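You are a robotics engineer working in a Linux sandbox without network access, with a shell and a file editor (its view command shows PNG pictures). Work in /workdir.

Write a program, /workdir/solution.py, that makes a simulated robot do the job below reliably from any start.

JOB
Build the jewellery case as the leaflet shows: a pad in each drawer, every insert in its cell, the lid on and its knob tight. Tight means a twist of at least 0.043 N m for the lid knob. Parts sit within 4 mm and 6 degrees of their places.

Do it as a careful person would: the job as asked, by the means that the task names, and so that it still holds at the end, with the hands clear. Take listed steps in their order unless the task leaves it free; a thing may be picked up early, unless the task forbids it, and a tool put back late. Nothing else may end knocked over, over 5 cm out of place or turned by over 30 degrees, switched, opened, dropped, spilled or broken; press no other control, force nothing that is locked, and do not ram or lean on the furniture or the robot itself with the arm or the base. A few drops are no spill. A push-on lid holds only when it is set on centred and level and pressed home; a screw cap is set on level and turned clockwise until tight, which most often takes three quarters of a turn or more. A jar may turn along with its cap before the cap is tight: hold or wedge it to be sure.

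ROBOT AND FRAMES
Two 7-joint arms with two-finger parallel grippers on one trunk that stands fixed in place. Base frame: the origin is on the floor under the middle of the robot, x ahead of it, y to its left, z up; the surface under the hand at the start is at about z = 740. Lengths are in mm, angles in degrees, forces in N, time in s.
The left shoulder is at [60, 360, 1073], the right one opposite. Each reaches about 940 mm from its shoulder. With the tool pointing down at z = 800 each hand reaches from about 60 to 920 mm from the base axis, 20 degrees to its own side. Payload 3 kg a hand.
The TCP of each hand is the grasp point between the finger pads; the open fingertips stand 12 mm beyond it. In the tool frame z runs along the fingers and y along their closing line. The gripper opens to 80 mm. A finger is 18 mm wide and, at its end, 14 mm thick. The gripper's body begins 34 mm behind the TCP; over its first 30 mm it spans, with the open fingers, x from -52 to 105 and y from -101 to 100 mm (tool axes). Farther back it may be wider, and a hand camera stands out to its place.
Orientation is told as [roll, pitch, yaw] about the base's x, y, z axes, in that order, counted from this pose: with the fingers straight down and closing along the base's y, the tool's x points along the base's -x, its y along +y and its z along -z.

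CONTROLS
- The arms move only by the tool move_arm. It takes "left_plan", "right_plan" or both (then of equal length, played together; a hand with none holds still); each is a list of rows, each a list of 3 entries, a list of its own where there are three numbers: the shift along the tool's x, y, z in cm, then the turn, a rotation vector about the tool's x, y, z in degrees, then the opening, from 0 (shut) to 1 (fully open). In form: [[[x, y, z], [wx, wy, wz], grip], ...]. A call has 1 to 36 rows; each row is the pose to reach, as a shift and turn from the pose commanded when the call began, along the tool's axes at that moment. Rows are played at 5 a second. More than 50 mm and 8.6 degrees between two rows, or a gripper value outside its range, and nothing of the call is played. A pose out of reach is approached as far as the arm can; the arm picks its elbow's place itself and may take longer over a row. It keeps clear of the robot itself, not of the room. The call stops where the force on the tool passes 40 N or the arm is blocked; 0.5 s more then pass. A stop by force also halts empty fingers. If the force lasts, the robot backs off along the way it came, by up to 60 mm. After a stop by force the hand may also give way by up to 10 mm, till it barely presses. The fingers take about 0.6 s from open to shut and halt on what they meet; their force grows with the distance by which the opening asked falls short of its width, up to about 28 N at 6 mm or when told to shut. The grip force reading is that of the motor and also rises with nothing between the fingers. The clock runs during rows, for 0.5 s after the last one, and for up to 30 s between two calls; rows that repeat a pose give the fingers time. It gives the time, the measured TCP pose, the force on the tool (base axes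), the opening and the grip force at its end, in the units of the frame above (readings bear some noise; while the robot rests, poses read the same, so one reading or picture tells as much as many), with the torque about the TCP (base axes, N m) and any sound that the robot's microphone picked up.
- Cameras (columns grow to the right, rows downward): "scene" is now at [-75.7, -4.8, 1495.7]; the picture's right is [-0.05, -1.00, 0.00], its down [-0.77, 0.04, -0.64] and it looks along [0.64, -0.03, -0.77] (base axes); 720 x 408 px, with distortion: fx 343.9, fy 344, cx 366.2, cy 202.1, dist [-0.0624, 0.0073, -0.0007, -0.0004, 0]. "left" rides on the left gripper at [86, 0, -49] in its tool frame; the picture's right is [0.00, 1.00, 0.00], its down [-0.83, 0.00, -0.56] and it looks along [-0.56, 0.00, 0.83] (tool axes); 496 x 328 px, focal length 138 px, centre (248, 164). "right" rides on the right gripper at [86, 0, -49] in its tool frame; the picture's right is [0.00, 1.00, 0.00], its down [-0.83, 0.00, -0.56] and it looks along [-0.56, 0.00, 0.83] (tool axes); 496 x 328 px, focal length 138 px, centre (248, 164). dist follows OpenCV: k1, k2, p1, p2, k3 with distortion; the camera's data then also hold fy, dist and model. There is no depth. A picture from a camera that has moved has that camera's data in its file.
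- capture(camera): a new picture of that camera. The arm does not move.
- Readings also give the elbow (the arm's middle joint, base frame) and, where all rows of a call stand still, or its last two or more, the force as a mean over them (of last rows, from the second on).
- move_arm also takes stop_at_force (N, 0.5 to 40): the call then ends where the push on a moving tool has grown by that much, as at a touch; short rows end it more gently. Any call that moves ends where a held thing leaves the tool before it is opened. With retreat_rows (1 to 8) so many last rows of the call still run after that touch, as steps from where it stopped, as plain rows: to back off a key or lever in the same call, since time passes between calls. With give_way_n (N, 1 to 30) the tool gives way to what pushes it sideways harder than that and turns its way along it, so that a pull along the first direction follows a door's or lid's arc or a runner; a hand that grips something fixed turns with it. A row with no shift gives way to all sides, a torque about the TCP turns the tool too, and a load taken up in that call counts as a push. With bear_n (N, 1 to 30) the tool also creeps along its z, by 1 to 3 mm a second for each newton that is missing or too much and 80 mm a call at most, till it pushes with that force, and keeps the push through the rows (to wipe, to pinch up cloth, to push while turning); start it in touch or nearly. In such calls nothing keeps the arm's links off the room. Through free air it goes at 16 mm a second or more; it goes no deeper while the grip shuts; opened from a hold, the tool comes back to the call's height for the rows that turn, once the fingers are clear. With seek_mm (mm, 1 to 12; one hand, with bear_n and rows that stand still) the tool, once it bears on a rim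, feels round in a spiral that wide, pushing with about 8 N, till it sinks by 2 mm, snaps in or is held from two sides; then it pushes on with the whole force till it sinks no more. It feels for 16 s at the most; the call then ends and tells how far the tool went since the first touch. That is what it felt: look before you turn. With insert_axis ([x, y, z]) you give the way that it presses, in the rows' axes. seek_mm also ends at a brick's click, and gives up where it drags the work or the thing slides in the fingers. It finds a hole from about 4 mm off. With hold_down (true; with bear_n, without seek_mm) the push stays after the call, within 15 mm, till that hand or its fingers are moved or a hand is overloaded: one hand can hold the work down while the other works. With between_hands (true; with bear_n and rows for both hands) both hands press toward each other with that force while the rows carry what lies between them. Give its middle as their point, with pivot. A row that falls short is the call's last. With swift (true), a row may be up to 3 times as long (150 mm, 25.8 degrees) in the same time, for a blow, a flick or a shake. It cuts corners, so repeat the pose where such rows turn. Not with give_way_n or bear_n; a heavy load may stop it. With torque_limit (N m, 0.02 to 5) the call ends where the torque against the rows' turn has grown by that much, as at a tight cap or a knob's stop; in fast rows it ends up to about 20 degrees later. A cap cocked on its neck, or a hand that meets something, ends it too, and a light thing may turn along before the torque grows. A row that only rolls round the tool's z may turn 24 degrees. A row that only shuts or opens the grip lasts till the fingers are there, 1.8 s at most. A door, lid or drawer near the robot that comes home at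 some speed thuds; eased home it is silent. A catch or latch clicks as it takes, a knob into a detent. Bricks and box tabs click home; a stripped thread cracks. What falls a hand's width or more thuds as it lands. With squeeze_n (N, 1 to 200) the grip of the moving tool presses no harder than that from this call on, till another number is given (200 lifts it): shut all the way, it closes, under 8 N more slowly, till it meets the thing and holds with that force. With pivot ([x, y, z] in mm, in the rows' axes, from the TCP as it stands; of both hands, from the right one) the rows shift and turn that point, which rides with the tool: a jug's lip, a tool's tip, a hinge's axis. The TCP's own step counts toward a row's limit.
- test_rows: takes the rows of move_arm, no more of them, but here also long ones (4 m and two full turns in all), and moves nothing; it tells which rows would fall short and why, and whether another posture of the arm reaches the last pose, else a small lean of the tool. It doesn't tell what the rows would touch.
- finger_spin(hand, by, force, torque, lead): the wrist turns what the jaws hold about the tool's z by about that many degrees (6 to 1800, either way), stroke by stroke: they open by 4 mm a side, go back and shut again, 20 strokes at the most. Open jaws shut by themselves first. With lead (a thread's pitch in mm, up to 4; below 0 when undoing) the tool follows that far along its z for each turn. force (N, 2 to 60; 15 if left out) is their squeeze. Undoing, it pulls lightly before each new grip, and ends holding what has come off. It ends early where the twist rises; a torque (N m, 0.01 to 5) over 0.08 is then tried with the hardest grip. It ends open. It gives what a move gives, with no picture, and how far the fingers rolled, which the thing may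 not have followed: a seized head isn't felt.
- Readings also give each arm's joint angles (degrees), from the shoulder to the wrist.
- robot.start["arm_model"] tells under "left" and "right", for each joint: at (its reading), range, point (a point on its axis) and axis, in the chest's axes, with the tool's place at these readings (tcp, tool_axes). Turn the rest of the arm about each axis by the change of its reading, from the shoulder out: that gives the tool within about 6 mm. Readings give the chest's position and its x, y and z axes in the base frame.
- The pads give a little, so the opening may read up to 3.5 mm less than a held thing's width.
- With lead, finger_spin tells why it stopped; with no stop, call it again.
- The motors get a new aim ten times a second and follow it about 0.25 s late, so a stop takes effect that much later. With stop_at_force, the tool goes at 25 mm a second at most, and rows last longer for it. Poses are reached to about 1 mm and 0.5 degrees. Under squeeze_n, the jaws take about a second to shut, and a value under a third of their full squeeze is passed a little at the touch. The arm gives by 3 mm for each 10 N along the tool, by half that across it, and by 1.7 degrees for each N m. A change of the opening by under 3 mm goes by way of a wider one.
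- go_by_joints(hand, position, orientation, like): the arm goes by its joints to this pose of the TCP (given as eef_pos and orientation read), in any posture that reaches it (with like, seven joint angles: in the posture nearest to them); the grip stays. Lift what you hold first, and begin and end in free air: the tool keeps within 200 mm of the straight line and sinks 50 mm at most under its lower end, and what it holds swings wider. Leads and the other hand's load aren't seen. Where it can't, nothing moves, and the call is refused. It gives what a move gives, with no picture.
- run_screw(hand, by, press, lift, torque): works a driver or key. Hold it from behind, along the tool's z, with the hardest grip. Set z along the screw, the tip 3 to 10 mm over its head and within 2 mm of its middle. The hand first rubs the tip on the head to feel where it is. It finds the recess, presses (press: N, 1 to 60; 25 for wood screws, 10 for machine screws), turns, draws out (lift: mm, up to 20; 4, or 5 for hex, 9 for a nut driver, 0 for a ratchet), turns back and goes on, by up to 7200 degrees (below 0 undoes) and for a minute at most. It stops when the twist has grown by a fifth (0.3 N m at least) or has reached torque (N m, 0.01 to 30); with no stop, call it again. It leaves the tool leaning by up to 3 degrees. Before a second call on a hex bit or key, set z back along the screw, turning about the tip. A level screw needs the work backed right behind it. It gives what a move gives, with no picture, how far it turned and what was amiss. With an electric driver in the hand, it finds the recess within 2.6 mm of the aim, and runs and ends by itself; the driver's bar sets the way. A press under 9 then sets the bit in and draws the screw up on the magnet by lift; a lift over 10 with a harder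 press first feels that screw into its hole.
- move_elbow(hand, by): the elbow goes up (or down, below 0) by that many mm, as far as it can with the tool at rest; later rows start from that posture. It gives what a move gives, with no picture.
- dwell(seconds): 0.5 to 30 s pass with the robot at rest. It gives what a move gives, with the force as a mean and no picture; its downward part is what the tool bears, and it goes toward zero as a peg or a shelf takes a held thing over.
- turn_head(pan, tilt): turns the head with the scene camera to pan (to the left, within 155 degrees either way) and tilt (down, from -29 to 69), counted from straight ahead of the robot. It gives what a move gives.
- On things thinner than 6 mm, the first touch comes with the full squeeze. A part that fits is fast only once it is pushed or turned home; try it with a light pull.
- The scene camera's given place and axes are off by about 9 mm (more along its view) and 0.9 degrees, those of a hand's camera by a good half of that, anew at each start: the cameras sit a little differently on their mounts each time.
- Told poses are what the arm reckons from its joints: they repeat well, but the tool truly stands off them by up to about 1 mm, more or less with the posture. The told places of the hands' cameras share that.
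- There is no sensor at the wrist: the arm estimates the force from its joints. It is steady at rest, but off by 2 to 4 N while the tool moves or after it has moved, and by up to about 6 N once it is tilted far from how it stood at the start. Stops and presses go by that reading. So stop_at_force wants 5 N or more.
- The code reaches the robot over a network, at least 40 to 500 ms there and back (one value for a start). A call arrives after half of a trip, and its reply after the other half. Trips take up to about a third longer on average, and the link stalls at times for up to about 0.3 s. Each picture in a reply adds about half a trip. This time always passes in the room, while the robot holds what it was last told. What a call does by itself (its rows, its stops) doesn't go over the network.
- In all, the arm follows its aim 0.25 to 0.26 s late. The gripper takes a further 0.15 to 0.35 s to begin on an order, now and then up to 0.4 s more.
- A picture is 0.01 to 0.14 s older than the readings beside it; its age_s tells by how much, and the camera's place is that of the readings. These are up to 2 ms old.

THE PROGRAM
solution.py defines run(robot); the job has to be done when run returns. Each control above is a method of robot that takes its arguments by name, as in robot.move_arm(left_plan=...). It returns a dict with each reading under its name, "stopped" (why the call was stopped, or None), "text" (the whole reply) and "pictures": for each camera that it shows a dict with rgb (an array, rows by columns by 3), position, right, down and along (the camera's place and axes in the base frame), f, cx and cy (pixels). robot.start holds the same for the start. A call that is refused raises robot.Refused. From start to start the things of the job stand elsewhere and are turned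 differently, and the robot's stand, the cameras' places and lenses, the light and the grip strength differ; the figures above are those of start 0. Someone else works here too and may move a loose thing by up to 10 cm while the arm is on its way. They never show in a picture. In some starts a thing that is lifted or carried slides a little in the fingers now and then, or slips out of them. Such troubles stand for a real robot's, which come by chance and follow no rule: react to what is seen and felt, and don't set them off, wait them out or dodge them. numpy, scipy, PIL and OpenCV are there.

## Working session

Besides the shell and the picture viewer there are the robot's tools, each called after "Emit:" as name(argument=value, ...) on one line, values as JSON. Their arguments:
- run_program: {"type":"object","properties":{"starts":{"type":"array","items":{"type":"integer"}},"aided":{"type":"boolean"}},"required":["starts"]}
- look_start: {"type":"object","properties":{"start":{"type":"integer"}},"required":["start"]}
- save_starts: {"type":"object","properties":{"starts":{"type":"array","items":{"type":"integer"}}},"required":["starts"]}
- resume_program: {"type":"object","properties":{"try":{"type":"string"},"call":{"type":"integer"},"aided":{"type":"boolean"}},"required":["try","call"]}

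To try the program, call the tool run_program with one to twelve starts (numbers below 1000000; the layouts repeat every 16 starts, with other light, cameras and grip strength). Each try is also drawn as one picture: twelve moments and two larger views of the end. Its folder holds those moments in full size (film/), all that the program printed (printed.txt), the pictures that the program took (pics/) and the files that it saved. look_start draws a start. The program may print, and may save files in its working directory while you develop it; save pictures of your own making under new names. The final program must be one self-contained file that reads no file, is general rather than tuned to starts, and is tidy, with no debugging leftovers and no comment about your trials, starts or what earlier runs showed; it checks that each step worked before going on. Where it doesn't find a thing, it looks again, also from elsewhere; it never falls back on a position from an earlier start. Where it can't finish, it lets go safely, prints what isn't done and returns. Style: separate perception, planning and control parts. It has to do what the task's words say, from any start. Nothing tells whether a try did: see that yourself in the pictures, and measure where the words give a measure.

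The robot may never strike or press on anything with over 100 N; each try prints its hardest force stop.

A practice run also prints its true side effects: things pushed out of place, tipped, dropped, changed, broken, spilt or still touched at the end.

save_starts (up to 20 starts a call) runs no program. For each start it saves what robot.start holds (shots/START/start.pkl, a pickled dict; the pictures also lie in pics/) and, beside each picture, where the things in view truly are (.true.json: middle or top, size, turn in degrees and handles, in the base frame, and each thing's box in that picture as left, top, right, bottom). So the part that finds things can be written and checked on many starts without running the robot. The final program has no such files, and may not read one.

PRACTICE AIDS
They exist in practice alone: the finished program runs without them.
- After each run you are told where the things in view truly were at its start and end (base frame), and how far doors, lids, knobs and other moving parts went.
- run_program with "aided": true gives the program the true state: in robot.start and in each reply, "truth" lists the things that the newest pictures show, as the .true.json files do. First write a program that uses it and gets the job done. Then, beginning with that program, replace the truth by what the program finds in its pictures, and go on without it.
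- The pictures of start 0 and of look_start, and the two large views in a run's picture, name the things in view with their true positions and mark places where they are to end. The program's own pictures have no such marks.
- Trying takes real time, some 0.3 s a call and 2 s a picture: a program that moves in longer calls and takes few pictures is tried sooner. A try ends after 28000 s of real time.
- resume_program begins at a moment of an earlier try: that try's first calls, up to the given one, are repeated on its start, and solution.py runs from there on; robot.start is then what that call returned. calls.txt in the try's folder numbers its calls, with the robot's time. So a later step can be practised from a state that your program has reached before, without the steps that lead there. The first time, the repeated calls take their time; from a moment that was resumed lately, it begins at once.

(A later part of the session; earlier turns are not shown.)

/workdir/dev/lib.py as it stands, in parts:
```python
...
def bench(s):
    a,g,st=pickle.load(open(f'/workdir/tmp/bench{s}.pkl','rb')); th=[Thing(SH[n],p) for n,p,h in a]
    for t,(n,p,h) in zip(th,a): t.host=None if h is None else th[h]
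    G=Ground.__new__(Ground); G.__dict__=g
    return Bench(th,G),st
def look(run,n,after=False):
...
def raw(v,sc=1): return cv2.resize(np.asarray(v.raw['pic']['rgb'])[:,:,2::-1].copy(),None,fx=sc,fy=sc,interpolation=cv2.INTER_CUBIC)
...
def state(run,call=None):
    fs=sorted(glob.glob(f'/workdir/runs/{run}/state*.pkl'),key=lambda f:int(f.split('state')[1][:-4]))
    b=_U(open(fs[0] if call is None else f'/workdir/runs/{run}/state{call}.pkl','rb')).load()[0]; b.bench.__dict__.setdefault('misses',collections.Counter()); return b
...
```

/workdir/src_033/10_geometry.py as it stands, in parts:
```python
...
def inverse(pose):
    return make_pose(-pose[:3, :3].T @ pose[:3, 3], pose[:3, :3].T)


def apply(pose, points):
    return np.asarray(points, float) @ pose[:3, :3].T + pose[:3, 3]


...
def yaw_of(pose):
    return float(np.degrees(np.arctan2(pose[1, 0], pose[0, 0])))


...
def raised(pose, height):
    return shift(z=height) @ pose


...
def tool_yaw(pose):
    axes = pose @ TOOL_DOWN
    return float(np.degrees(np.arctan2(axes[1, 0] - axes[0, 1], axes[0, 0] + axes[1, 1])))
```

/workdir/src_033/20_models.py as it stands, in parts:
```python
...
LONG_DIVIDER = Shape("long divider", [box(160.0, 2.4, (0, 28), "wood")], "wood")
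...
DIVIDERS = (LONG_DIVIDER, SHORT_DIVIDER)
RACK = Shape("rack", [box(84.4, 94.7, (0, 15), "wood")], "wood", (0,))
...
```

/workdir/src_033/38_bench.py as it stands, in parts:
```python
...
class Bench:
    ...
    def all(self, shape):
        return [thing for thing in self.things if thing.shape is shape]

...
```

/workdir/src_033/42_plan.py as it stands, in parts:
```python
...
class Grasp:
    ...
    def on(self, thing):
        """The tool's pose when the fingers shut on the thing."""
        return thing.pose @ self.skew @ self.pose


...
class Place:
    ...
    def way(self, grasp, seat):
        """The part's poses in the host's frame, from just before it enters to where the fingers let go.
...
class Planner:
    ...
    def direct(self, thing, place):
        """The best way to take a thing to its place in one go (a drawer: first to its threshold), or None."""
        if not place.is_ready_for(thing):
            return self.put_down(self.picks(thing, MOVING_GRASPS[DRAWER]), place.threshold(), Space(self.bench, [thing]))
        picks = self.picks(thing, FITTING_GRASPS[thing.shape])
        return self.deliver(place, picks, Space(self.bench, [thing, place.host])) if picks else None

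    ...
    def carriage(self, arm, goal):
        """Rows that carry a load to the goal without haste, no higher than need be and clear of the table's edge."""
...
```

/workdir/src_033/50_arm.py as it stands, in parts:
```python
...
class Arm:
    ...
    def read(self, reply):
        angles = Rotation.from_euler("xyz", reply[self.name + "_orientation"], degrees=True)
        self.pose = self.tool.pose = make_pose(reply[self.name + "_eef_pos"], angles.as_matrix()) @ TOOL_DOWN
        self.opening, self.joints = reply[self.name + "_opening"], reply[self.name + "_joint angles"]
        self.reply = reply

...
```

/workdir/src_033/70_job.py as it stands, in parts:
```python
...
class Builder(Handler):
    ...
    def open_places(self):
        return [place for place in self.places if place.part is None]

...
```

View /workdir/tmp/o.png

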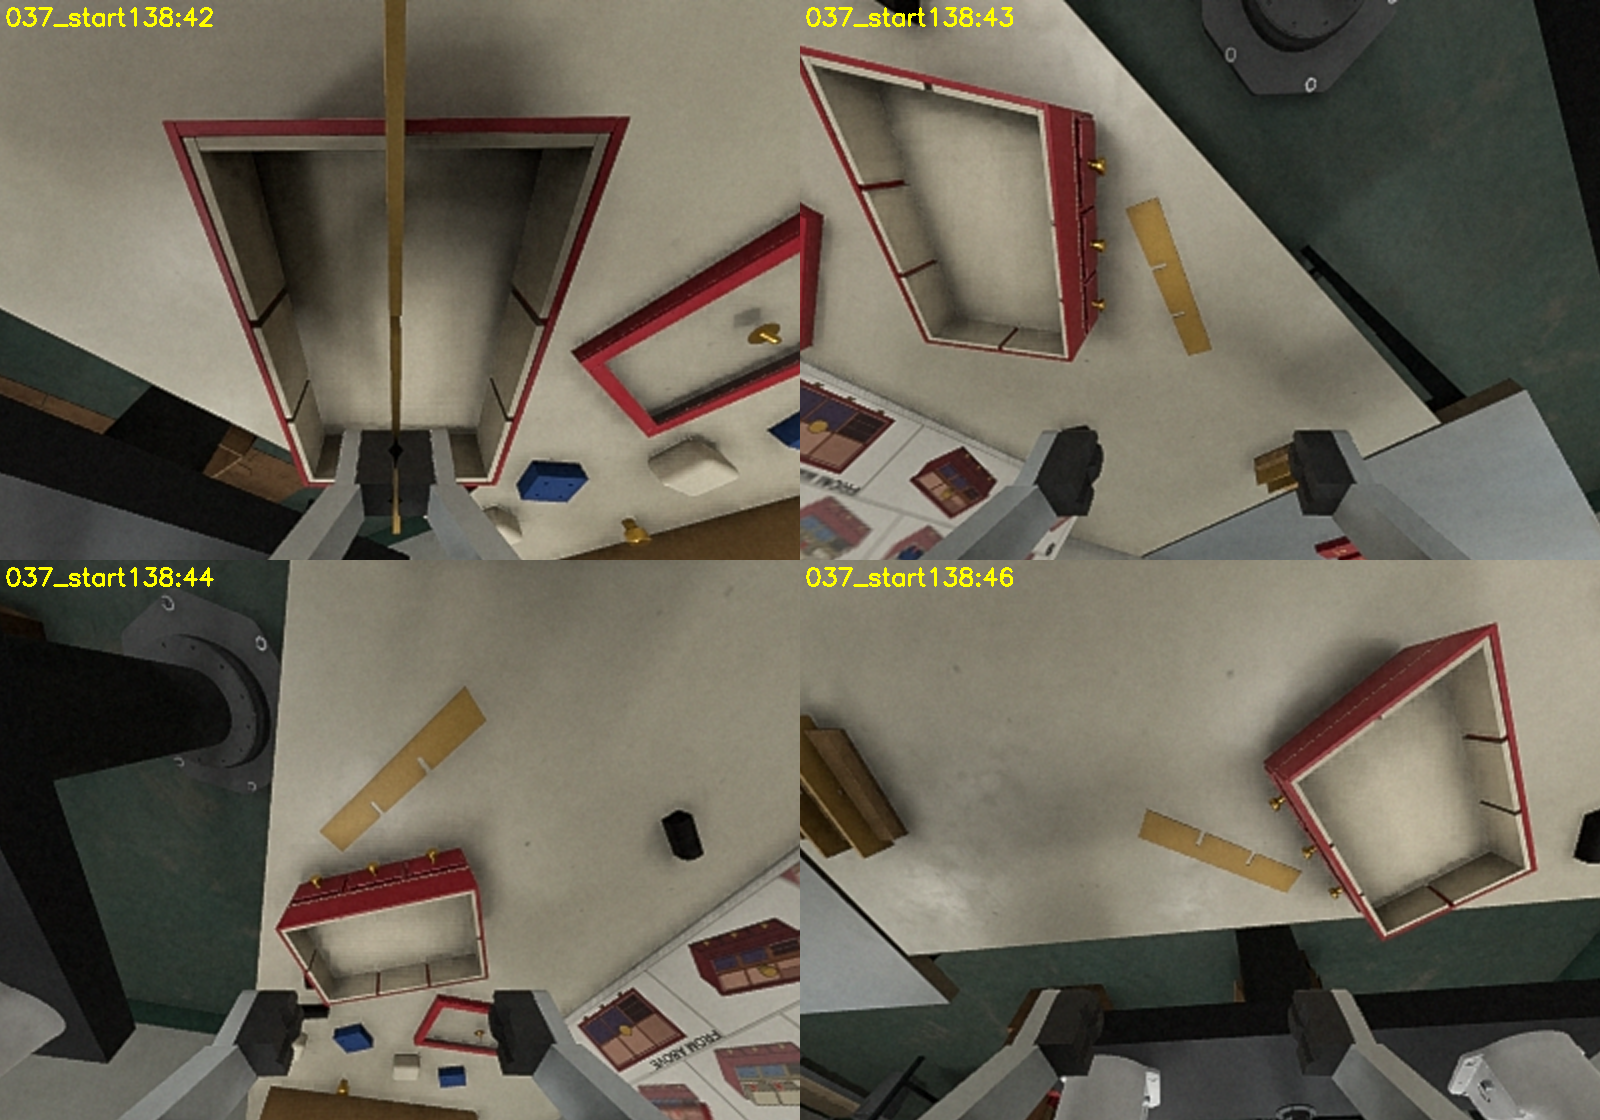

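```bash
cd /workdir && cat dev/vis.py | head -40; cat > tmp/t.py <<'E'
exec(open('/workdir/dev/lib.py').read())
np.set_printoptions(precision=1,suppress=True,linewidth=200)
b=state('037_start138',229); arm=b.arms[0]
v,th=look('037_start138',41,True)
for t in th: 
    if t.shape in (RACK,)+tuple(DIVIDERS): print(t.shape.name,t.position,round(yaw_of(t.pose)))
print(v.raw['pose'][:3,3], tool_yaw(v.raw['pose']))
v,th=look('037_start138',42,True)
print(v.raw['pose'][:3,3], tool_yaw(v.raw['pose']))
E
python tmp/t.py; python tmp/rw.py 2 037_start138:41 037_start138:40 037_start138:39 037_start138:2; cat src/38_bench.py
```

```text
import pickle
np.set_printoptions(precision=2,suppress=True,linewidth=200)
def overlay(view,things,others=(),sc=3,crop=True,reach=2):
    im=np.clip(view.image*140,0,255).astype(np.uint8)[:,:,::-1]
    im=cv2.resize(im,None,fx=sc,fy=sc,interpolation=cv2.INTER_CUBIC); allp=[]
    for t in things:
        e=Edges(view,t,[o for o in list(things)+list(others) if o is not t]).search(reach)
        p=view.project(apply(t.pose,e.points)); r=e.residuals(); allp.append(p)
        for q,rr,w in zip(p,r,e.weights):
            col=(0,255,0) if abs(rr)<0.5 and w>.1 else (0,255,255) if abs(rr)<0.9 and w>.1 else (255,0,255)
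            cv2.circle(im,tuple(int(v) for v in np.round(((q+.5)*sc-.5)*16)),16,col,-1,cv2.LINE_AA,4)
    allp=np.concatenate(allp) if allp else np.zeros((0,2))
    if crop and len(allp):
        a=np.maximum(allp.min(0)-12,0).astype(int)*sc; b=(allp.max(0)+12).astype(int)*sc
        im=im[a[1]:b[1],a[0]:b[0]]
    return im
def sheet(ims,out,cols=3,w=600,h=420):
    M=np.zeros((h*((len(ims)+cols-1)//cols),w*cols,3),np.uint8)
    for k,i in enumerate(ims):
        s=min(w/i.shape[1],h/i.shape[0]); i=cv2.resize(i,(int(i.shape[1]*s),int(i.shape[0]*s)),interpolation=cv2.INTER_AREA if s<1 else cv2.INTER_CUBIC)
        M[k//cols*h:k//cols*h+i.shape[0],k%cols*w:k%cols*w+i.shape[1]]=i
    cv2.imwrite(out,M)
rack [597.5 447.1 740. ] -7
long divider [601.2 478.7 745. ] -7
short divider [597.5 447.1 745. ] -7
short divider [593.8 415.3 745. ] -7
[649.  471.9 849.3] -7.0994763994965115
[582.9 -22.9 849.7] -134.0998254668533


STOCK = [CASE, FULL_RACK, LID, KNOB] + [DRAWER, PAD, ROLL] * 3 + [STUD_PAD, PILLOW] * 2
LANDMARKS = [CASE, FULL_RACK, LID] + [DRAWER, PAD] * 3 + [STUD_PAD] * 2
LEAST_SUPPORT = collections.defaultdict(lambda: 0.42, {PILLOW: 0.3, ROLL: 0.55})


class Bench:
    """What is known of the table and of the things on it."""

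    def __init__(self, things=(), ground=None):
        self.things, self.ground, self.lost = list(things), ground, None
        self.lengthwise = collections.Counter()     # for each pillow, the evidence that its x is the longer side
        self.misses = collections.Counter()         # for a thing and a grasp, how often the fingers came back empty
        self.doubts = collections.Counter()         # for a thing, how often it wasn't where it was taken to be
        self.blocked = collections.deque(maxlen=3)  # where things that were being set down met something unseen

    def without(self, things):
        return Bench([thing for thing in self.things if not any(thing is out or thing.rides(out) for out in things)], self.ground)

    def take_stock(self, views):
        """Calibrates the cameras and finds all the parts. Returns the shapes that are missing."""
        landmarks = find(LANDMARKS, views, WHOLE_TABLE, least=0.04)
        if len(landmarks) < 3:
            return STOCK
        calibrate([thing for thing in landmarks if thing.shape not in (CASE, FULL_RACK)], views, (6, 4, 2.5))
        self.ground = Ground(views, find(LANDMARKS, views, WHOLE_TABLE))
        self.things = find(STOCK, views, WHOLE_TABLE, self.ground.room > 8)
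        calibrate([thing for thing in self.things if thing.shape is not PILLOW], views, (2.5, 1.5))
        missing = list(STOCK)
        for thing in self.things:
            missing.remove(thing.shape)
        for rack in self.all(FULL_RACK):
            rack.shape = RACK
            self.things += [Thing(shape, seat, rack) for shape, seat in RACK_SEATS]
        return missing

    def all(self, shape):
        return [thing for thing in self.things if thing.shape is shape]

    def loose(self):
        return [thing for thing in self.things if thing.host is None and thing.shape is not RACK]

    def near(self, thing, margin=60):
        return [other for other in self.things if other is not thing and np.linalg.norm(
            other.position[:2] - thing.position[:2]) < other.shape.radius + thing.shape.radius + margin]

    def measure(self, thing, view, freedom, reaches=(5, 3, 2, 1.5), about=np.eye(4)):
        """Corrects a thing's pose from a close view. False, and no change, if the view doesn't show it there."""
        before = thing.pose
        share = fit_pose(thing, [view], np.array(freedom, float), self.near(thing), reaches, about)
        note("measure", thing, share, to_vector(inverse(before @ about) @ thing.pose @ about), view)
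        if share < LEAST_SUPPORT[thing.shape]:
            thing.pose = before
        return share >= LEAST_SUPPORT[thing.shape]

    def measure_standing(self, thing, view):
        """The same for a thing that stands on the table."""
        before = thing.pose
        share = fit_standing(thing, [view], self.near(thing), (6, 3, 2, 1.5))
        note("standing", thing, share, to_vector(inverse(before) @ thing.pose), view)
        if share < LEAST_SUPPORT[thing.shape]:
            thing.pose = before
            return False
        if thing.shape is DRAWER:
            face_drawer(thing, [view])
        if thing.shape is PILLOW:
            thing.pose = thing.pose @ turn(z=90 * round((yaw_of(before) - yaw_of(thing.pose)) / 90))
            self.lengthwise[thing] += np.clip(centre_pillow(thing, view), -3, 3)
            note("lengthwise", self.lengthwise[thing])
            if self.lengthwise[thing] < 0:
                thing.pose, self.lengthwise[thing] = thing.pose @ turn(z=90), -self.lengthwise[thing]
        return True

    def measure_held(self, thing, view):
        """The same for a wide thing in the fingers, which may have slid down or swung between them."""
        seat, corners = thing.seat, thing.shape.vertices
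        freedom = (0.05, 0.02, 6, 0.02, 5, 10 if thing.shape is LID else 0.02)
        self.measure(thing, view, freedom, (7, 4, 2.5, 1.5), inverse(seat) @ shift(z=TIP / 2))
        if np.abs(apply(thing.seat, corners) - apply(seat, corners)).max() < 1.5 and thing.shape is not LID:
            thing.seat = seat

    def patch_round(self, thing, spot, radius):
        """The part of the table that a thing can cover if its middle is within the radius of a spot."""
        radius += thing.shape.radius
        grid = Grid(np.maximum(spot[:2] - radius, WHOLE_TABLE.low), np.minimum(spot[:2] + radius, WHOLE_TABLE.high))
        return Patch(grid, self.without([thing]).things, self.ground)

    def stand_at(self, thing, pose, views):
        """Notes that a thing stands on the table, facing about as before unless the views tell otherwise."""
        thing.host, thing.pose = None, standing(*apply(pose, thing.shape.middle)[:2], TABLE_Z, yaw_of(facing(pose, thing.pose)))
        self.lengthwise[thing] = 0
        if thing.shape is DRAWER:
            face_drawer(thing, views)

    def close_case(self, lid):
        """Notes that the lid is on its case. From now on the two count as one thing."""
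        lid.host.shape = CLOSED_CASE
        self.things.remove(lid)

    def doubt(self, thing):
        """Notes that a thing wasn't where it was taken to be. Every second time it counts as lost."""
        self.doubts[thing] += 1
        if self.doubts[thing] % 2 == 0:
            self.lost = thing

    def search(self, thing, views):
        """Looks for a thing that isn't where it was. True if it is found standing on the table; a divider won't be."""
        found = [] if thing.shape in DIVIDERS else self.patch_round(thing, thing.position, 160).find(thing.shape, views, 0.15)
        note("search", thing, [t.position for t in found])
        if found:
            self.stand_at(thing, found[0].pose, views)
        return bool(found)

    def search_fallen(self, thing, views, spot, radius):
        """Looks round a spot for a thing that may lie any way up. True if it is found."""
        guesses = [thing.pose] + [rack.pose @ seat for rack in self.all(RACK) for shape, seat in RACK_SEATS if shape is thing.shape
                                  and not any(other.host is rack and close(other.seat, seat, 8, 360) for other in self.things)]
        patch = self.patch_round(thing, spot, radius)
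        if thing.shape is PILLOW:
            pose = PillowSearch(views, patch).result(0.19 if radius > 100 else 0.29)
        else:
            pose = Search(thing.shape, views, patch).result(guesses)
        if pose is not None and stands_on_table(Thing(thing.shape, pose)):
            self.stand_at(thing, pose, views)
        elif pose is not None:
            thing.pose = facing(pose, thing.pose) if thing.shape in CASES else pose
        return pose is not None

    def keep_track(self, view, apart_from):
        """Follows the loose things in a view that have been moved since they were last seen."""
        for thing in self.loose():
            if thing is not apart_from and np.linalg.norm(thing.position[:2] - view.tool[:2, 3]) < 200:
                edges = Edges(view, thing, self.near(thing, 120)).search(3)
                if len(edges.points) > 12 and support([edges], 2.0) < 0.2:
                    self.search(thing, [view])
```

View /workdir/tmp/o.png

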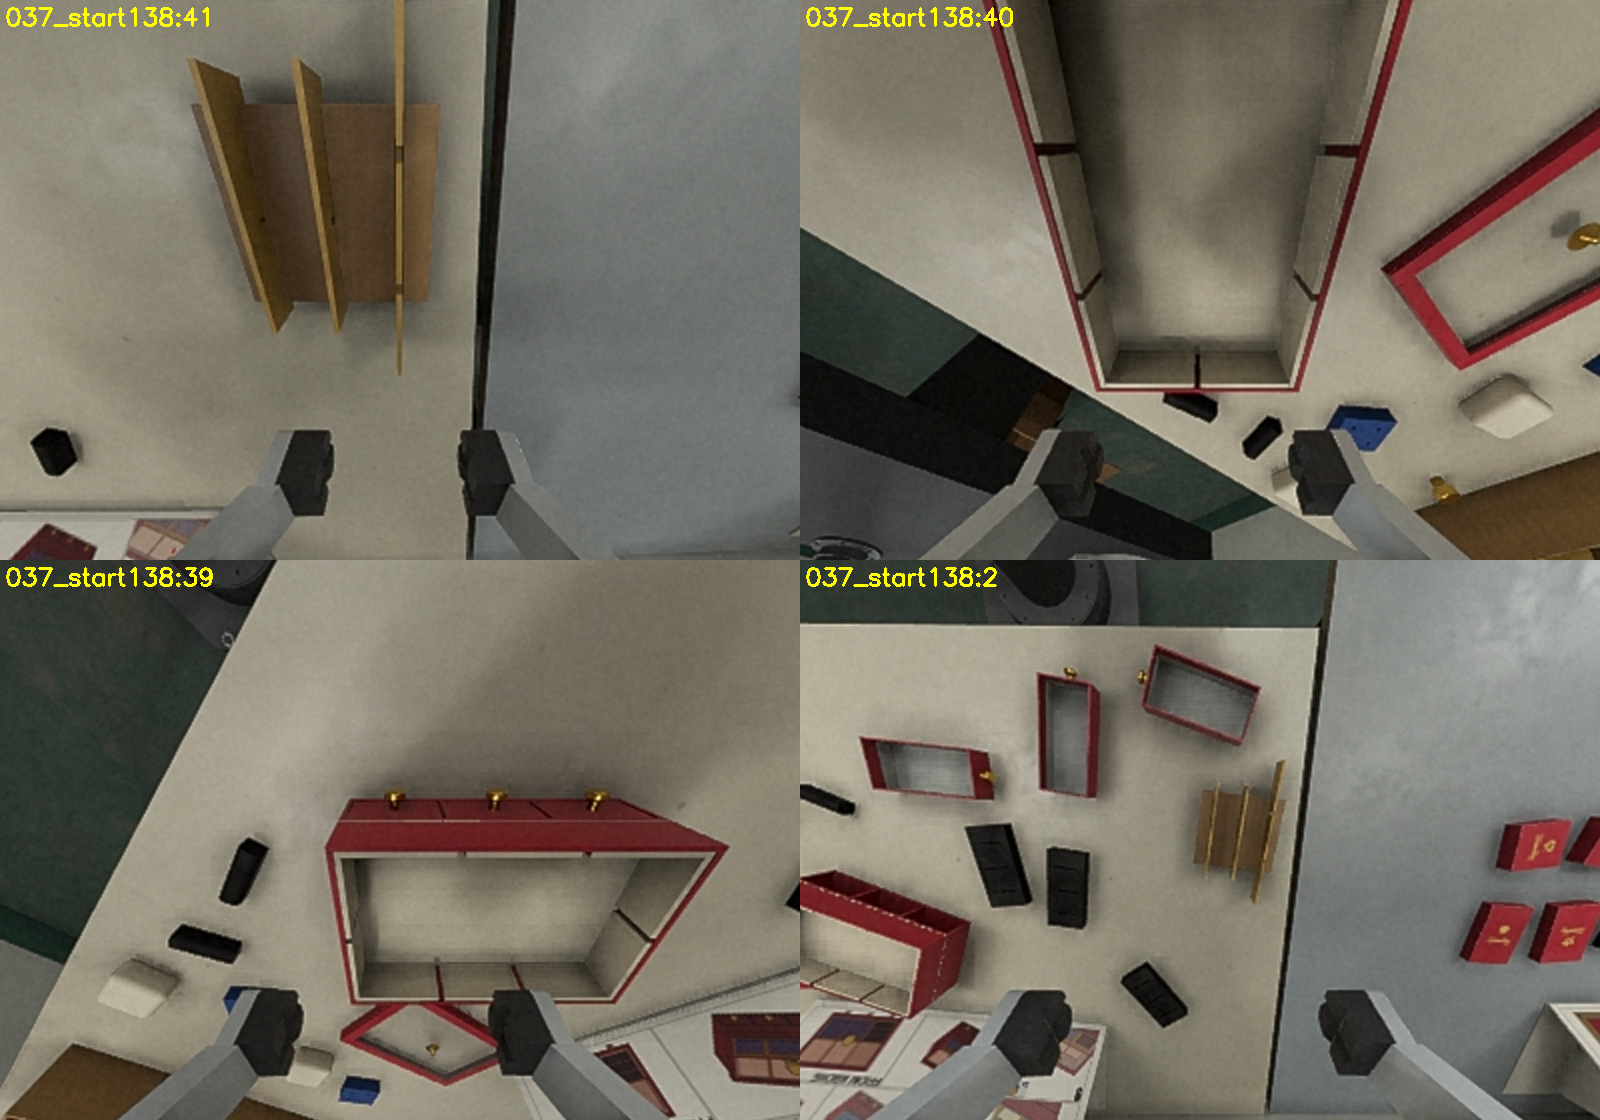

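```bash
cd /workdir && cat > tmp/t.py <<'E'
exec(open('/workdir/dev/lib.py').read())
np.set_printoptions(precision=1,suppress=True,linewidth=200)
b=state('037_start138',229); arm=b.arms[0]
d=b.bench.all(LONG_DIVIDER)[0]; place=b.open_places()[0]
plan=b.planner.direct(d,place)
arm.aim=arm.pose=arm.tool.pose=plan.grasp.on(d); arm.opening=2; d.host,d.seat=arm.tool,inverse(plan.grasp.pose); arm.load=d
goal=raised(place.host.pose @ place.way(plan.grasp, plan.goal)[0] @ inverse(d.seat),5)
rows=b.planner.carriage(arm,goal)
for i,r in enumerate(rows): print(i+1,r[:3,3],'%.0f'%tool_yaw(r), apply(r@d.seat,[(80,0,0),(-80,0,0)]).ravel())
print(len(rows))
E
python tmp/t.py; sed -n 232,240p runs/037_start138/calls.txt; grep -h -A6 "grip long divider 1\|grip long divider 2" runs/03[5-7]*/log.txt | grep "measure case" | cut -c1-80 | head -50
```

```text
1 [601.4 478.6 776.4] -7 [680.8 468.7 751.9 522.  488.5 751.9]
2 [601.4 478.6 790.1] -7 [680.8 468.7 765.6 522.  488.5 765.6]
3 [601.4 478.6 797. ] -7 [680.8 468.7 772.5 522.  488.5 772.5]
4 [601.4 478.6 797. ] -7 [680.8 468.7 772.5 522.  488.5 772.5]
5 [589.7 473.8 809.5] -8 [668.8 462.1 785.  510.5 485.6 785. ]
6 [577.8 463.9 809.5] -11 [656.3 448.4 785.  499.3 479.3 785. ]
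7 [565.9 448.7 809.5] -15 [643.1 427.8 785.  488.6 469.5 785. ]
8 [554.3 433.4 809.5] -19 [629.9 407.3 785.  478.7 459.6 785. ]
9 [543.1 418.2 809.5] -23 [616.7 386.9 785.  469.5 449.5 785. ]
10 [532.3 403.  809.5] -27 [603.6 366.6 785.  461.1 439.3 785. ]
11 [522.2 387.7 797. ] -31 [590.7 346.5 772.5 453.6 428.9 772.5]
12 [512.6 372.4 783. ] -35 [578.2 326.5 758.5 447.1 418.3 758.5]
13 [503.8 357.1 776.5] -39 [566.  306.8 752.  441.6 407.4 752. ]
14 [495.8 341.7 776.5] -43 [554.3 287.2 752.  437.2 396.3 752. ]
15 [488.6 326.3 776.5] -47 [543.2 267.9 752.  434.  384.8 752. ]
16 [482.3 310.9 776.5] -51 [532.8 248.8 752.  431.9 373.  752. ]
17 [477.  295.5 776.5] -55 [523.  230.  752.  431.  360.9 752. ]
18 [472.7 280.  776.5] -59 [514.1 211.5 752.  431.4 348.4 752. ]
19 [469.4 264.4 776.5] -63 [505.9 193.2 752.  433.  335.6 752. ]
20 [467.2 248.8 776.5] -67 [498.7 175.3 752.  435.8 322.4 752. ]
21 [466.  233.2 776.5] -71 [492.3 157.6 752.  439.8 308.7 752. ]
22 [465.9 217.5 776.5] -75 [486.9 140.3 752.  445.  294.7 752. ]
23 [466.9 201.8 776.5] -79 [482.4 123.3 752.  451.4 280.3 752. ]
24 [468.9 186.  776.5] -83 [479.  106.7 752.  458.9 265.4 752. ]
25 [472.  170.2 776.5] -87 [476.5  90.3 752.  467.5 250.1 752. ]
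26 [476.  154.4 776.5] -91 [475.   74.4 752.  477.  234.4 752. ]
27 [481.  138.5 776.5] -95 [474.4  58.8 752.  487.6 218.2 752. ]
28 [486.9 122.6 789.1] -99 [474.8  43.5 764.6 499.  201.7 764.6]
29 [493.7 106.6 803.1] -103 [476.1  28.6 778.6 511.2 184.7 778.6]
30 [501.2  90.6 817.1] -107 [478.2  14.  792.6 524.2 167.3 792.6]
31 [509.5  74.6 831.1] -111 [481.2  -0.2 806.6 537.7 149.5 806.6]
32 [518.4  58.6 845.1] -115 [485.  -14.1 820.6 551.7 131.3 820.6]
33 [527.8  42.5 845.1] -119 [489.5 -27.7 820.6 566.2 112.7 820.6]
34 [537.8  26.4 845.1] -123 [494.7 -41.  820.6 580.9  93.8 820.6]
35 [548.1  10.3 845.1] -127 [500.4 -53.9 820.6 595.8  74.6 820.6]
36 [558.8  -5.8 845.1] -131 [506.7 -66.5 820.6 610.8  55.  820.6]
37 [569.8 -16.7 849.1] -133 [515.  -75.  824.6 624.6  41.6 824.6]
38 [581.1 -22.4 849.1] -135 [525.  -79.4 824.6 637.3  34.6 824.6]
39 [581.1 -22.4 849.1] -135 [525.  -79.4 824.6 637.3  34.6 824.6]
39
232 450.3 s move_arm
233 450.4 s capture
234 452.1 s move_arm
235 453.7 s move_arm
236 454.8 s move_arm
237 462.6 s move_arm
238 464.4 s move_arm
239 464.5 s capture
240 466.2 s move_arm
[239 488] measure case 0.99 [-0.08 -0.12 -0.   -0.   -0.    0.07] v42
[269 608] measure case 1.00 [ 0.14  0.13 -0.    0.    0.    0.02] v46
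[247 509] measure case 0.92 [ 0.06  0.26  0.01  0.    0.   -0.08] v42
[328 731] measure case 0.98 [ 0.29  0.23  0.01  0.    0.   -0.07] v66
[265 611] measure case 1.00 [-0.55 -0.24  0.01  0.    0.    0.02] v45
[245 510] measure case 0.93 [ 0.64  0.31  0.02  0.   -0.    0.04] v42
[257 505] measure case 0.99 [-0.09  0.03  0.    0.   -0.   -0.04] v46
[247 531] measure case 0.99 [-0.26  0.25 -0.01 -0.   -0.   -0.01] v42
[251 604] measure case 1.00 [ 0.29 -0.06  0.    0.    0.    0.04] v44
[273 632] measure case 0.99 [0.36 0.22 0.   0.   0.   0.07] v53
[235 487] measure case 0.86 [-0.1  -0.16  0.01  0.    0.   -0.08] v44
[249 527] measure case 0.97 [-0.44 -0.12  0.    0.    0.    0.02] v43
[233 488] measure case 0.98 [ 0.3   0.07 -0.   -0.    0.    0.03] v41
[258 607] measure case 0.99 [-0.18  0.03 -0.01 -0.   -0.   -0.06] v43
[280 583] measure case 0.98 [-0.49 -0.02  0.    0.   -0.    0.01] v55
[264 604] measure case 1.00 [ 0.05  0.03  0.01  0.   -0.    0.06] v48
[239 512] measure case 0.99 [-0.27  0.31  0.01  0.    0.   -0.01] v42
[217 456] measure case 1.00 [0.74 0.05 0.   0.   0.   0.08] v40
[276 592] measure case 0.99 [ 0.1   0.18 -0.01 -0.   -0.    0.02] v45
[247 539] measure case 0.95 [-0.31  0.27 -0.01 -0.   -0.    0.04] v43
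[253 543] measure case 0.99 [ 0.03  0.01  0.01 -0.    0.    0.02] v43
[239 464] measure case 0.97 [ 0.35  2.03 -0.   -0.   -0.    0.99] v42
[345 734] measure case 0.99 [-0.39  0.35 -0.01 -0.    0.    0.73] v69
[282 581] measure case 0.97 [-0.05 -0.17  0.02 -0.    0.    0.01] v51
```

```bash
cd /workdir && for d in runs/037_*; do echo $d $(grep " spin " $d/log.txt | sed -E 's/.*rolled: ([0-9.]+).*/\1/' | tr '\n' ' ') $(grep "excess knob" $d/log.txt | tail -1); done; python tmp/sheet.py 037; cat tmp/sheet.py
```

```text
runs/037_start124 360.0 360.0 360.0 360.0 2.0 2.0 [511 1186] excess knob 0.64
runs/037_start129 360.0 360.0 360.0 314.0 3.0 [494 1206] excess knob 0.91
runs/037_start130 360.0 360.0 360.0 318.0 2.0 [532 1367] excess knob 0.79
runs/037_start131 360.0 360.0 360.0 313.0 2.0 [538 1227] excess knob 0.86
runs/037_start132 360.0 360.0 360.0 350.0 2.0 [554 1385] excess knob -0.05
runs/037_start133 360.0 360.0 360.0 313.0 2.0 [492 1163] excess knob 0.48
runs/037_start134 360.0 360.0 360.0 317.0 3.0 [472 1106] excess knob -0.28
runs/037_start135 360.0 360.0 360.0 323.0 2.0 [522 1219] excess knob 0.87
runs/037_start136 360.0 360.0 360.0 316.0 2.0 [513 1218] excess knob 0.92
runs/037_start137 360.0 360.0 360.0 314.0 2.0 [501 1187] excess knob 0.89
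runs/037_start138 360.0 360.0 360.0 316.0 2.0 [604 1366] excess knob 0.81
runs/037_start139 360.0 360.0 360.0 312.0 2.0 [535 1221] excess knob 0.77
037_start124 ['76.00', '29.00', '-0.50', '75.00', '29.00', '-1.00', '76.00', '29.50', '-1.00'] ['ose to the torque asked for)', 'ose to the torque asked for)']
037_start129 ['76.50', '28.50', '-0.50', '76.00', '29.00', '-0.50', '75.50', '29.00', '-1.00'] ['ose to the torque asked for)', 'ose to the torque asked for)']
037_start130 ['76.00', '29.00', '-0.50', '78.00', '29.00', '-1.00', '75.50', '29.50', '-1.00'] ['ose to the torque asked for)', 'ose to the torque asked for)']
037_start131 ['77.00', '28.50', '-0.50', '76.50', '29.00', '-1.00', '75.00', '30.00', '-1.00'] ['ose to the torque asked for)', 'ose to the torque asked for)']
037_start132 ['75.50', '28.50', '-0.50', '76.50', '29.00', '-1.00', '75.50', '29.00', '-1.00'] ['ose to the torque asked for)', 'ose to the torque asked for)']
037_start133 ['77.00', '28.50', '-0.50', '76.50', '29.50', '-1.00', '76.50', '28.50', '-0.50'] ['ose to the torque asked for)', 'ose to the torque asked for)']
037_start134 ['76.50', '29.50', '0.00', '76.50', '29.00', '0.00', '77.00', '30.00', '-0.50'] ['ose to the torque asked for)', 'ose to the torque asked for)']
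037_start135 ['78.00', '29.00', '-0.50', '75.50', '29.50', '-1.00', '75.50', '30.50', '-0.50'] ['ose to the torque asked for)', 'ose to the torque asked for)']
037_start136 ['75.50', '28.50', '-1.00', '76.50', '29.50', '-1.50', '76.00', '30.00', '-1.50'] ['ose to the torque asked for)', 'ose to the torque asked for)']
037_start137 ['76.00', '29.00', '-0.50', '75.00', '30.00', '-1.00', '75.50', '29.50', '-1.00'] ['ose to the torque asked for)', 'ose to the torque asked for)']
037_start138 ['76.50', '28.50', '-1.00', '76.50', '29.50', '-1.50', '75.50', '29.00', '-1.00'] ['ose to the torque asked for)', 'ose to the torque asked for)']
037_start139 ['76.00', '28.50', '-1.00', '77.00', '29.00', '-1.00', '75.50', '30.00', '-1.00'] ['ose to the torque asked for)', 'ose to the torque asked for)']
# sheet.py BATCH : the view from above before the lid goes on, and the last view, of each run
import sys,glob,re,cv2,numpy as np,pickle
tiles=[]
for r in sorted(glob.glob(f'/workdir/runs/{sys.argv[1]}_start*'),key=lambda s:int(s.split('start')[1])):
    log=open(r+'/log.txt').read(); outs=re.findall(r'\] out (\S+)',log)
    part=log[log.index('fill the lid'):] if 'fill the lid' in log else log
    m=re.search(r"standing case .* v(\d+)",part)
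    if not m: continue
    n=int(m.group(1))
    d=pickle.load(open(f'{r}/look{n:03d}.pkl','rb')); im=np.asarray(d['pic']['rgb'])[:,:,2::-1].copy()
    p=[p for s,p in d['things'] if s=='case'][0]; pic=d['pic']
    pts=np.array([(p@[x,y,62,1])[:3] for x,y in((-95,70),(95,70),(95,-70),(-95,-70))])-pic['position']
    px=np.c_[pts@pic['right'],pts@pic['down']]/(pts@pic['along'])[:,None]*pic['f']+(pic['cx'],pic['cy'])
    t=cv2.warpPerspective(im,cv2.getPerspectiveTransform(np.float32(px),np.float32([(0,0),(320,0),(320,236),(0,236)])),(320,236),flags=cv2.INTER_CUBIC)
    cv2.putText(t,r.split('_')[-1],(2,14),0,0.5,(0,255,255),1); tiles.append(t); print(r.split('/')[-1],outs,[l[-28:] for l in re.findall(r'spin .*',log)][-2:])
tiles+=[np.zeros_like(tiles[0])]*(-len(tiles)%4)
cv2.imwrite('/workdir/tmp/o.png',np.vstack([np.hstack(tiles[i:i+4]) for i in range(0,len(tiles),4)]))
```

View /workdir/tmp/o.png

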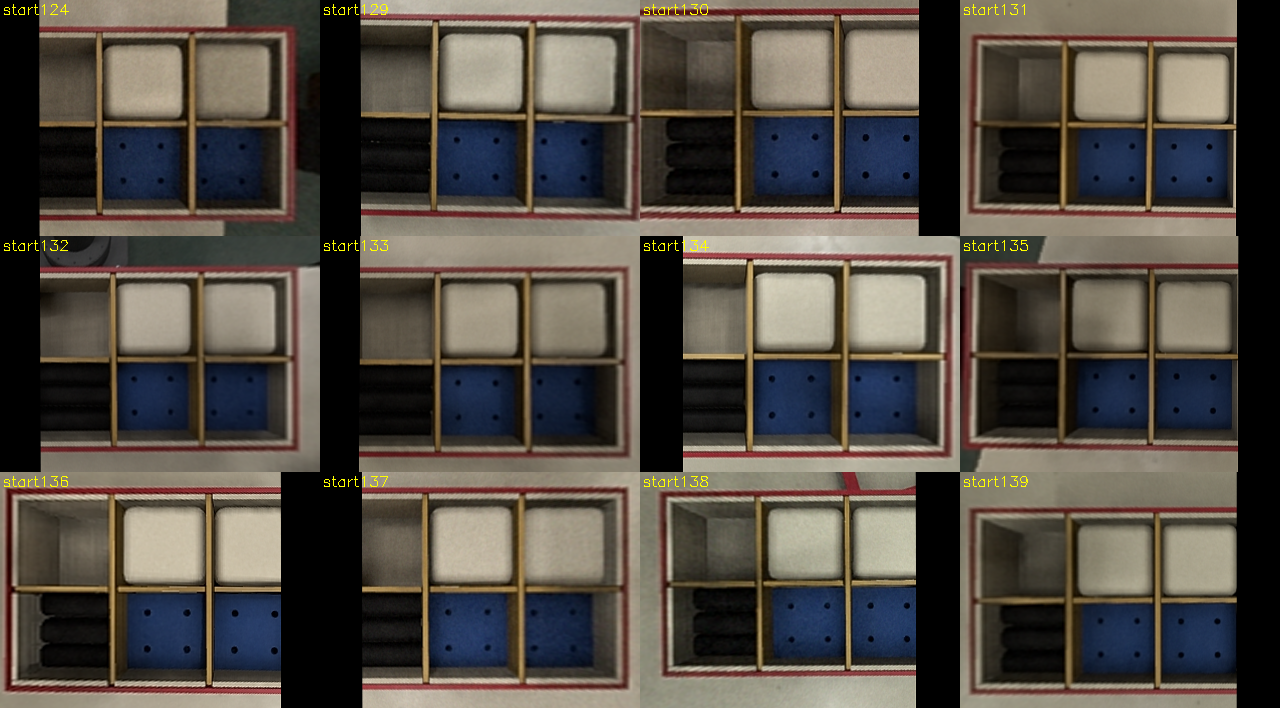

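```bash
cd /workdir && grep -B8 -A8 "travel failed" runs/037_start132/log.txt | cut -c1-260; echo; grep -B8 -A22 "SETBACK" runs/037_start139/log.txt | cut -c1-200; cat fin.py
```

```text
[455 1036] measure case 0.94 [ 0.17 -0.1  -0.    0.    0.    0.18] v84
[456 1039] arrive [0.04 0.2  0.37]
[457 1041] feel [ -0.    -0.   -12.05] [  0.1  -0.4 -12.5] [-0.2 -0.6 -1.8] False
[457 1041] short -0.45
[461 1050] feel [  0.     0.   -38.85] [  0.2  -0.7 -35.4] [-2.4 -1.  -0.5] True
[461 1050] excess stud pad 0.45
[462 1051] CHECKPOINT
[462 1051] fill a watch pillow (0.00,right,[ 523.19 -131.65  740.  ])
[464 1060] travel failed (6.26,0.49) (54.10,32.60,-0.70,101.90,0.80,45.30,-37.60) (right joints allow a turn about the tool's z of: [180.0, -200.0])
[466 1062] JOINTS right (53,33,0,101,0,45,-37)
[466 1062] standing case 0.95 [-1.16  0.16 -0.   -0.   -0.   -0.22] v85
[468 1065] JOINTS right (38,21,-4,125,3,32,-57)
[468 1065] standing watch pillow 0.69 [ 0.44 -1.09  0.   -0.   -0.   -0.36] v86
[468 1065] lengthwise 3.00
[470 1070] feel [  0.08  -0.18 -24.3 ] [ -0.4  -0.8 -23.5] [0.8 0.  0. ] False
[472 1074] grip watch pillow 35.00 46.30 3.20
[474 1080] JOINTS right (52,30,-2,111,2,37,-41)

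[216 451] out -1.00
[216 451] CHECKPOINT
[216 451] fill a drawer in its bay (0.00,right,[486.18 106.56 740.  ])
[219 460] JOINTS right (31,35,15,103,-13,42,51)
[219 460] standing drawer 1.00 [ 0.    0.58  0.   -0.    0.    0.14] v42
[221 464] feel [  0.46   0.09 -28.  ] [  0.9  -0.6 -28.7] [-1.5  0.5  0. ] False
[222 466] grip drawer 49.60 50.40 10.60
[224 474] feel [ -0.92   0.01 -12.1 ] [ 0.5  0.4 -1.9] [-0.3  0.5 -2.1] True
[225 475] SETBACK something is in the drawer's way
[225 475] CHECKPOINT
[228 485] feel [ -0.01   1.   -25.4 ] [  0.6   1.7 -16.5] [-0.6  1.3 -1.4] True
[230 487] CHECKPOINT
[230 487] fill a drawer in its bay (0.00,right,[520.  65. 740.])
[232 489] JOINTS right (1,38,45,113,-39,44,-110)
[232 489] standing drawer 0.94 [ 0.63 -1.52  0.   -0.    0.   -0.28] v43
[234 493] feel [  0.02  -0.27 -27.5 ] [ -0.4  -0.9 -27.6] [0.4 0.3 0.3] False
[235 495] grip drawer 49.30 50.40 8.50
[238 504] feel [ -1.02  -0.09 -12.4 ] [ -0.9  -0.5 -11.9] [-0.7  0.2  0.3] False
[240 507] CHECKPOINT
[240 507] fill a drawer in its bay (0.40,right,[ 517.97 -176.89  740.  ])
[242 509] JOINTS right (5,25,11,115,-7,39,29)
[242 509] standing case 0.92 [ 0.01 -0.11  0.    0.    0.   -0.28] v44
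[244 512] JOINTS right (6,17,13,133,-8,29,26)
[244 512] standing drawer 0.91 [ 0.17  0.78 -0.   -0.    0.    0.05] v45
[246 515] feel [  0.18  -0.56 -18.76] [  0.3  -0.7 -18.9] [-0.7  1.6  0.4] False
[247 517] grip drawer 49.30 50.40 9.00
[249 520] arrive [0.48 0.66 0.73]
[250 521] arrive [0.35 0.92 0.64]
[251 523] arrive [0.05 0.16 0.14]
[252 527] drawer in [ 53.92 -75.44   4.62] [-1.5  1.7 -1. ] None
[254 529] CHECKPOINT
"Builds the final solution.py from src: strips the development hooks."
import ast,glob,re,sys,builtins,collections
s=''.join(open(f).read() for f in sorted(glob.glob('/workdir/src/*.py')))
def sub(a,b):
    global s
    assert s.count(a)==1,a; s=s.replace(a,b)
sub('''        if self.case is None:
            self.survey()
            self.case = self.bench.all(CASE)[0]
            self.places = leaflet_places(self.case, self.bench.all(DRAWER), self.bench.all(LID)[0])
            checkpoint(self)
''','''        self.survey()
        self.case = self.bench.all(CASE)[0]
        self.places = leaflet_places(self.case, self.bench.all(DRAWER), self.bench.all(LID)[0])
''')
sub('''                try:
                    self.step(place)
                except (Setback, self.refusal) as why:
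                    note("SETBACK", why)
''','''                with contextlib.suppress(Setback, self.refusal):
                    self.step(place)
''')
lines=s.split('\n'); drop=set()
for n in ast.walk(ast.parse(s)):
    if isinstance(n,ast.Expr) and isinstance(n.value,ast.Call) and getattr(n.value.func,'id','') in('note','checkpoint'):
        drop|=set(range(n.lineno-1,n.end_lineno))
s='\n'.join(l for k,l in enumerate(lines) if k not in drop)
tree=ast.parse(s)
assert not re.search(r'\b(note|checkpoint|_told|pickle|open|truth)\(',s)
for f in ast.walk(tree):
    if isinstance(f,ast.FunctionDef):
        st={n.id for n in ast.walk(f) if isinstance(n,ast.Name) and isinstance(n.ctx,ast.Store)}|{a.arg for a in f.args.args}
        ld={n.id for n in ast.walk(f) if isinstance(n,ast.Name) and isinstance(n.ctx,ast.Load)}
        u=st-ld-{'_','self'}
        if u: print('unused in',f.name,u)
words=collections.Counter(re.findall(r'\w+',re.sub(r'""".*?"""','',s,flags=re.S)))
defs={n.name for n in ast.walk(tree) if isinstance(n,(ast.FunctionDef,ast.ClassDef))}|{n.id for b in tree.body if isinstance(b,ast.Assign) for t in b.targets for n in ast.walk(t) if isinstance(n,ast.Name)}
attrs={n.attr for n in ast.walk(tree) if isinstance(n,ast.Attribute) and isinstance(n.ctx,ast.Store)}
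loaded={n.attr for n in ast.walk(tree) if isinstance(n,ast.Attribute) and isinstance(n.ctx,ast.Load)}
print('used once:',[d for d in defs if words[d]<2 and d!='run'],'attrs never read:',attrs-loaded)
known={n.id for n in ast.walk(tree) if isinstance(n,ast.Name) and isinstance(n.ctx,ast.Store)}|defs|{n.arg for n in ast.walk(tree) if isinstance(n,ast.arg)}|{(a.asname or a.name) for n in ast.walk(tree) if isinstance(n,(ast.Import,ast.ImportFrom)) for a in n.names}|set(dir(builtins))|{n.name for n in ast.walk(tree) if isinstance(n,ast.ExceptHandler)}
print('undefined:',{n.id for n in ast.walk(tree) if isinstance(n,ast.Name)}-known)
L=[len(l) for l in s.split('\n')]
print(len(L),'lines; longer than 120:',sum(l>120 for l in L),'130:',sum(l>130 for l in L),'140:',sum(l>140 for l in L))
open(sys.argv[1] if len(sys.argv)>1 else '/workdir/solution.py','w').write(s)
```

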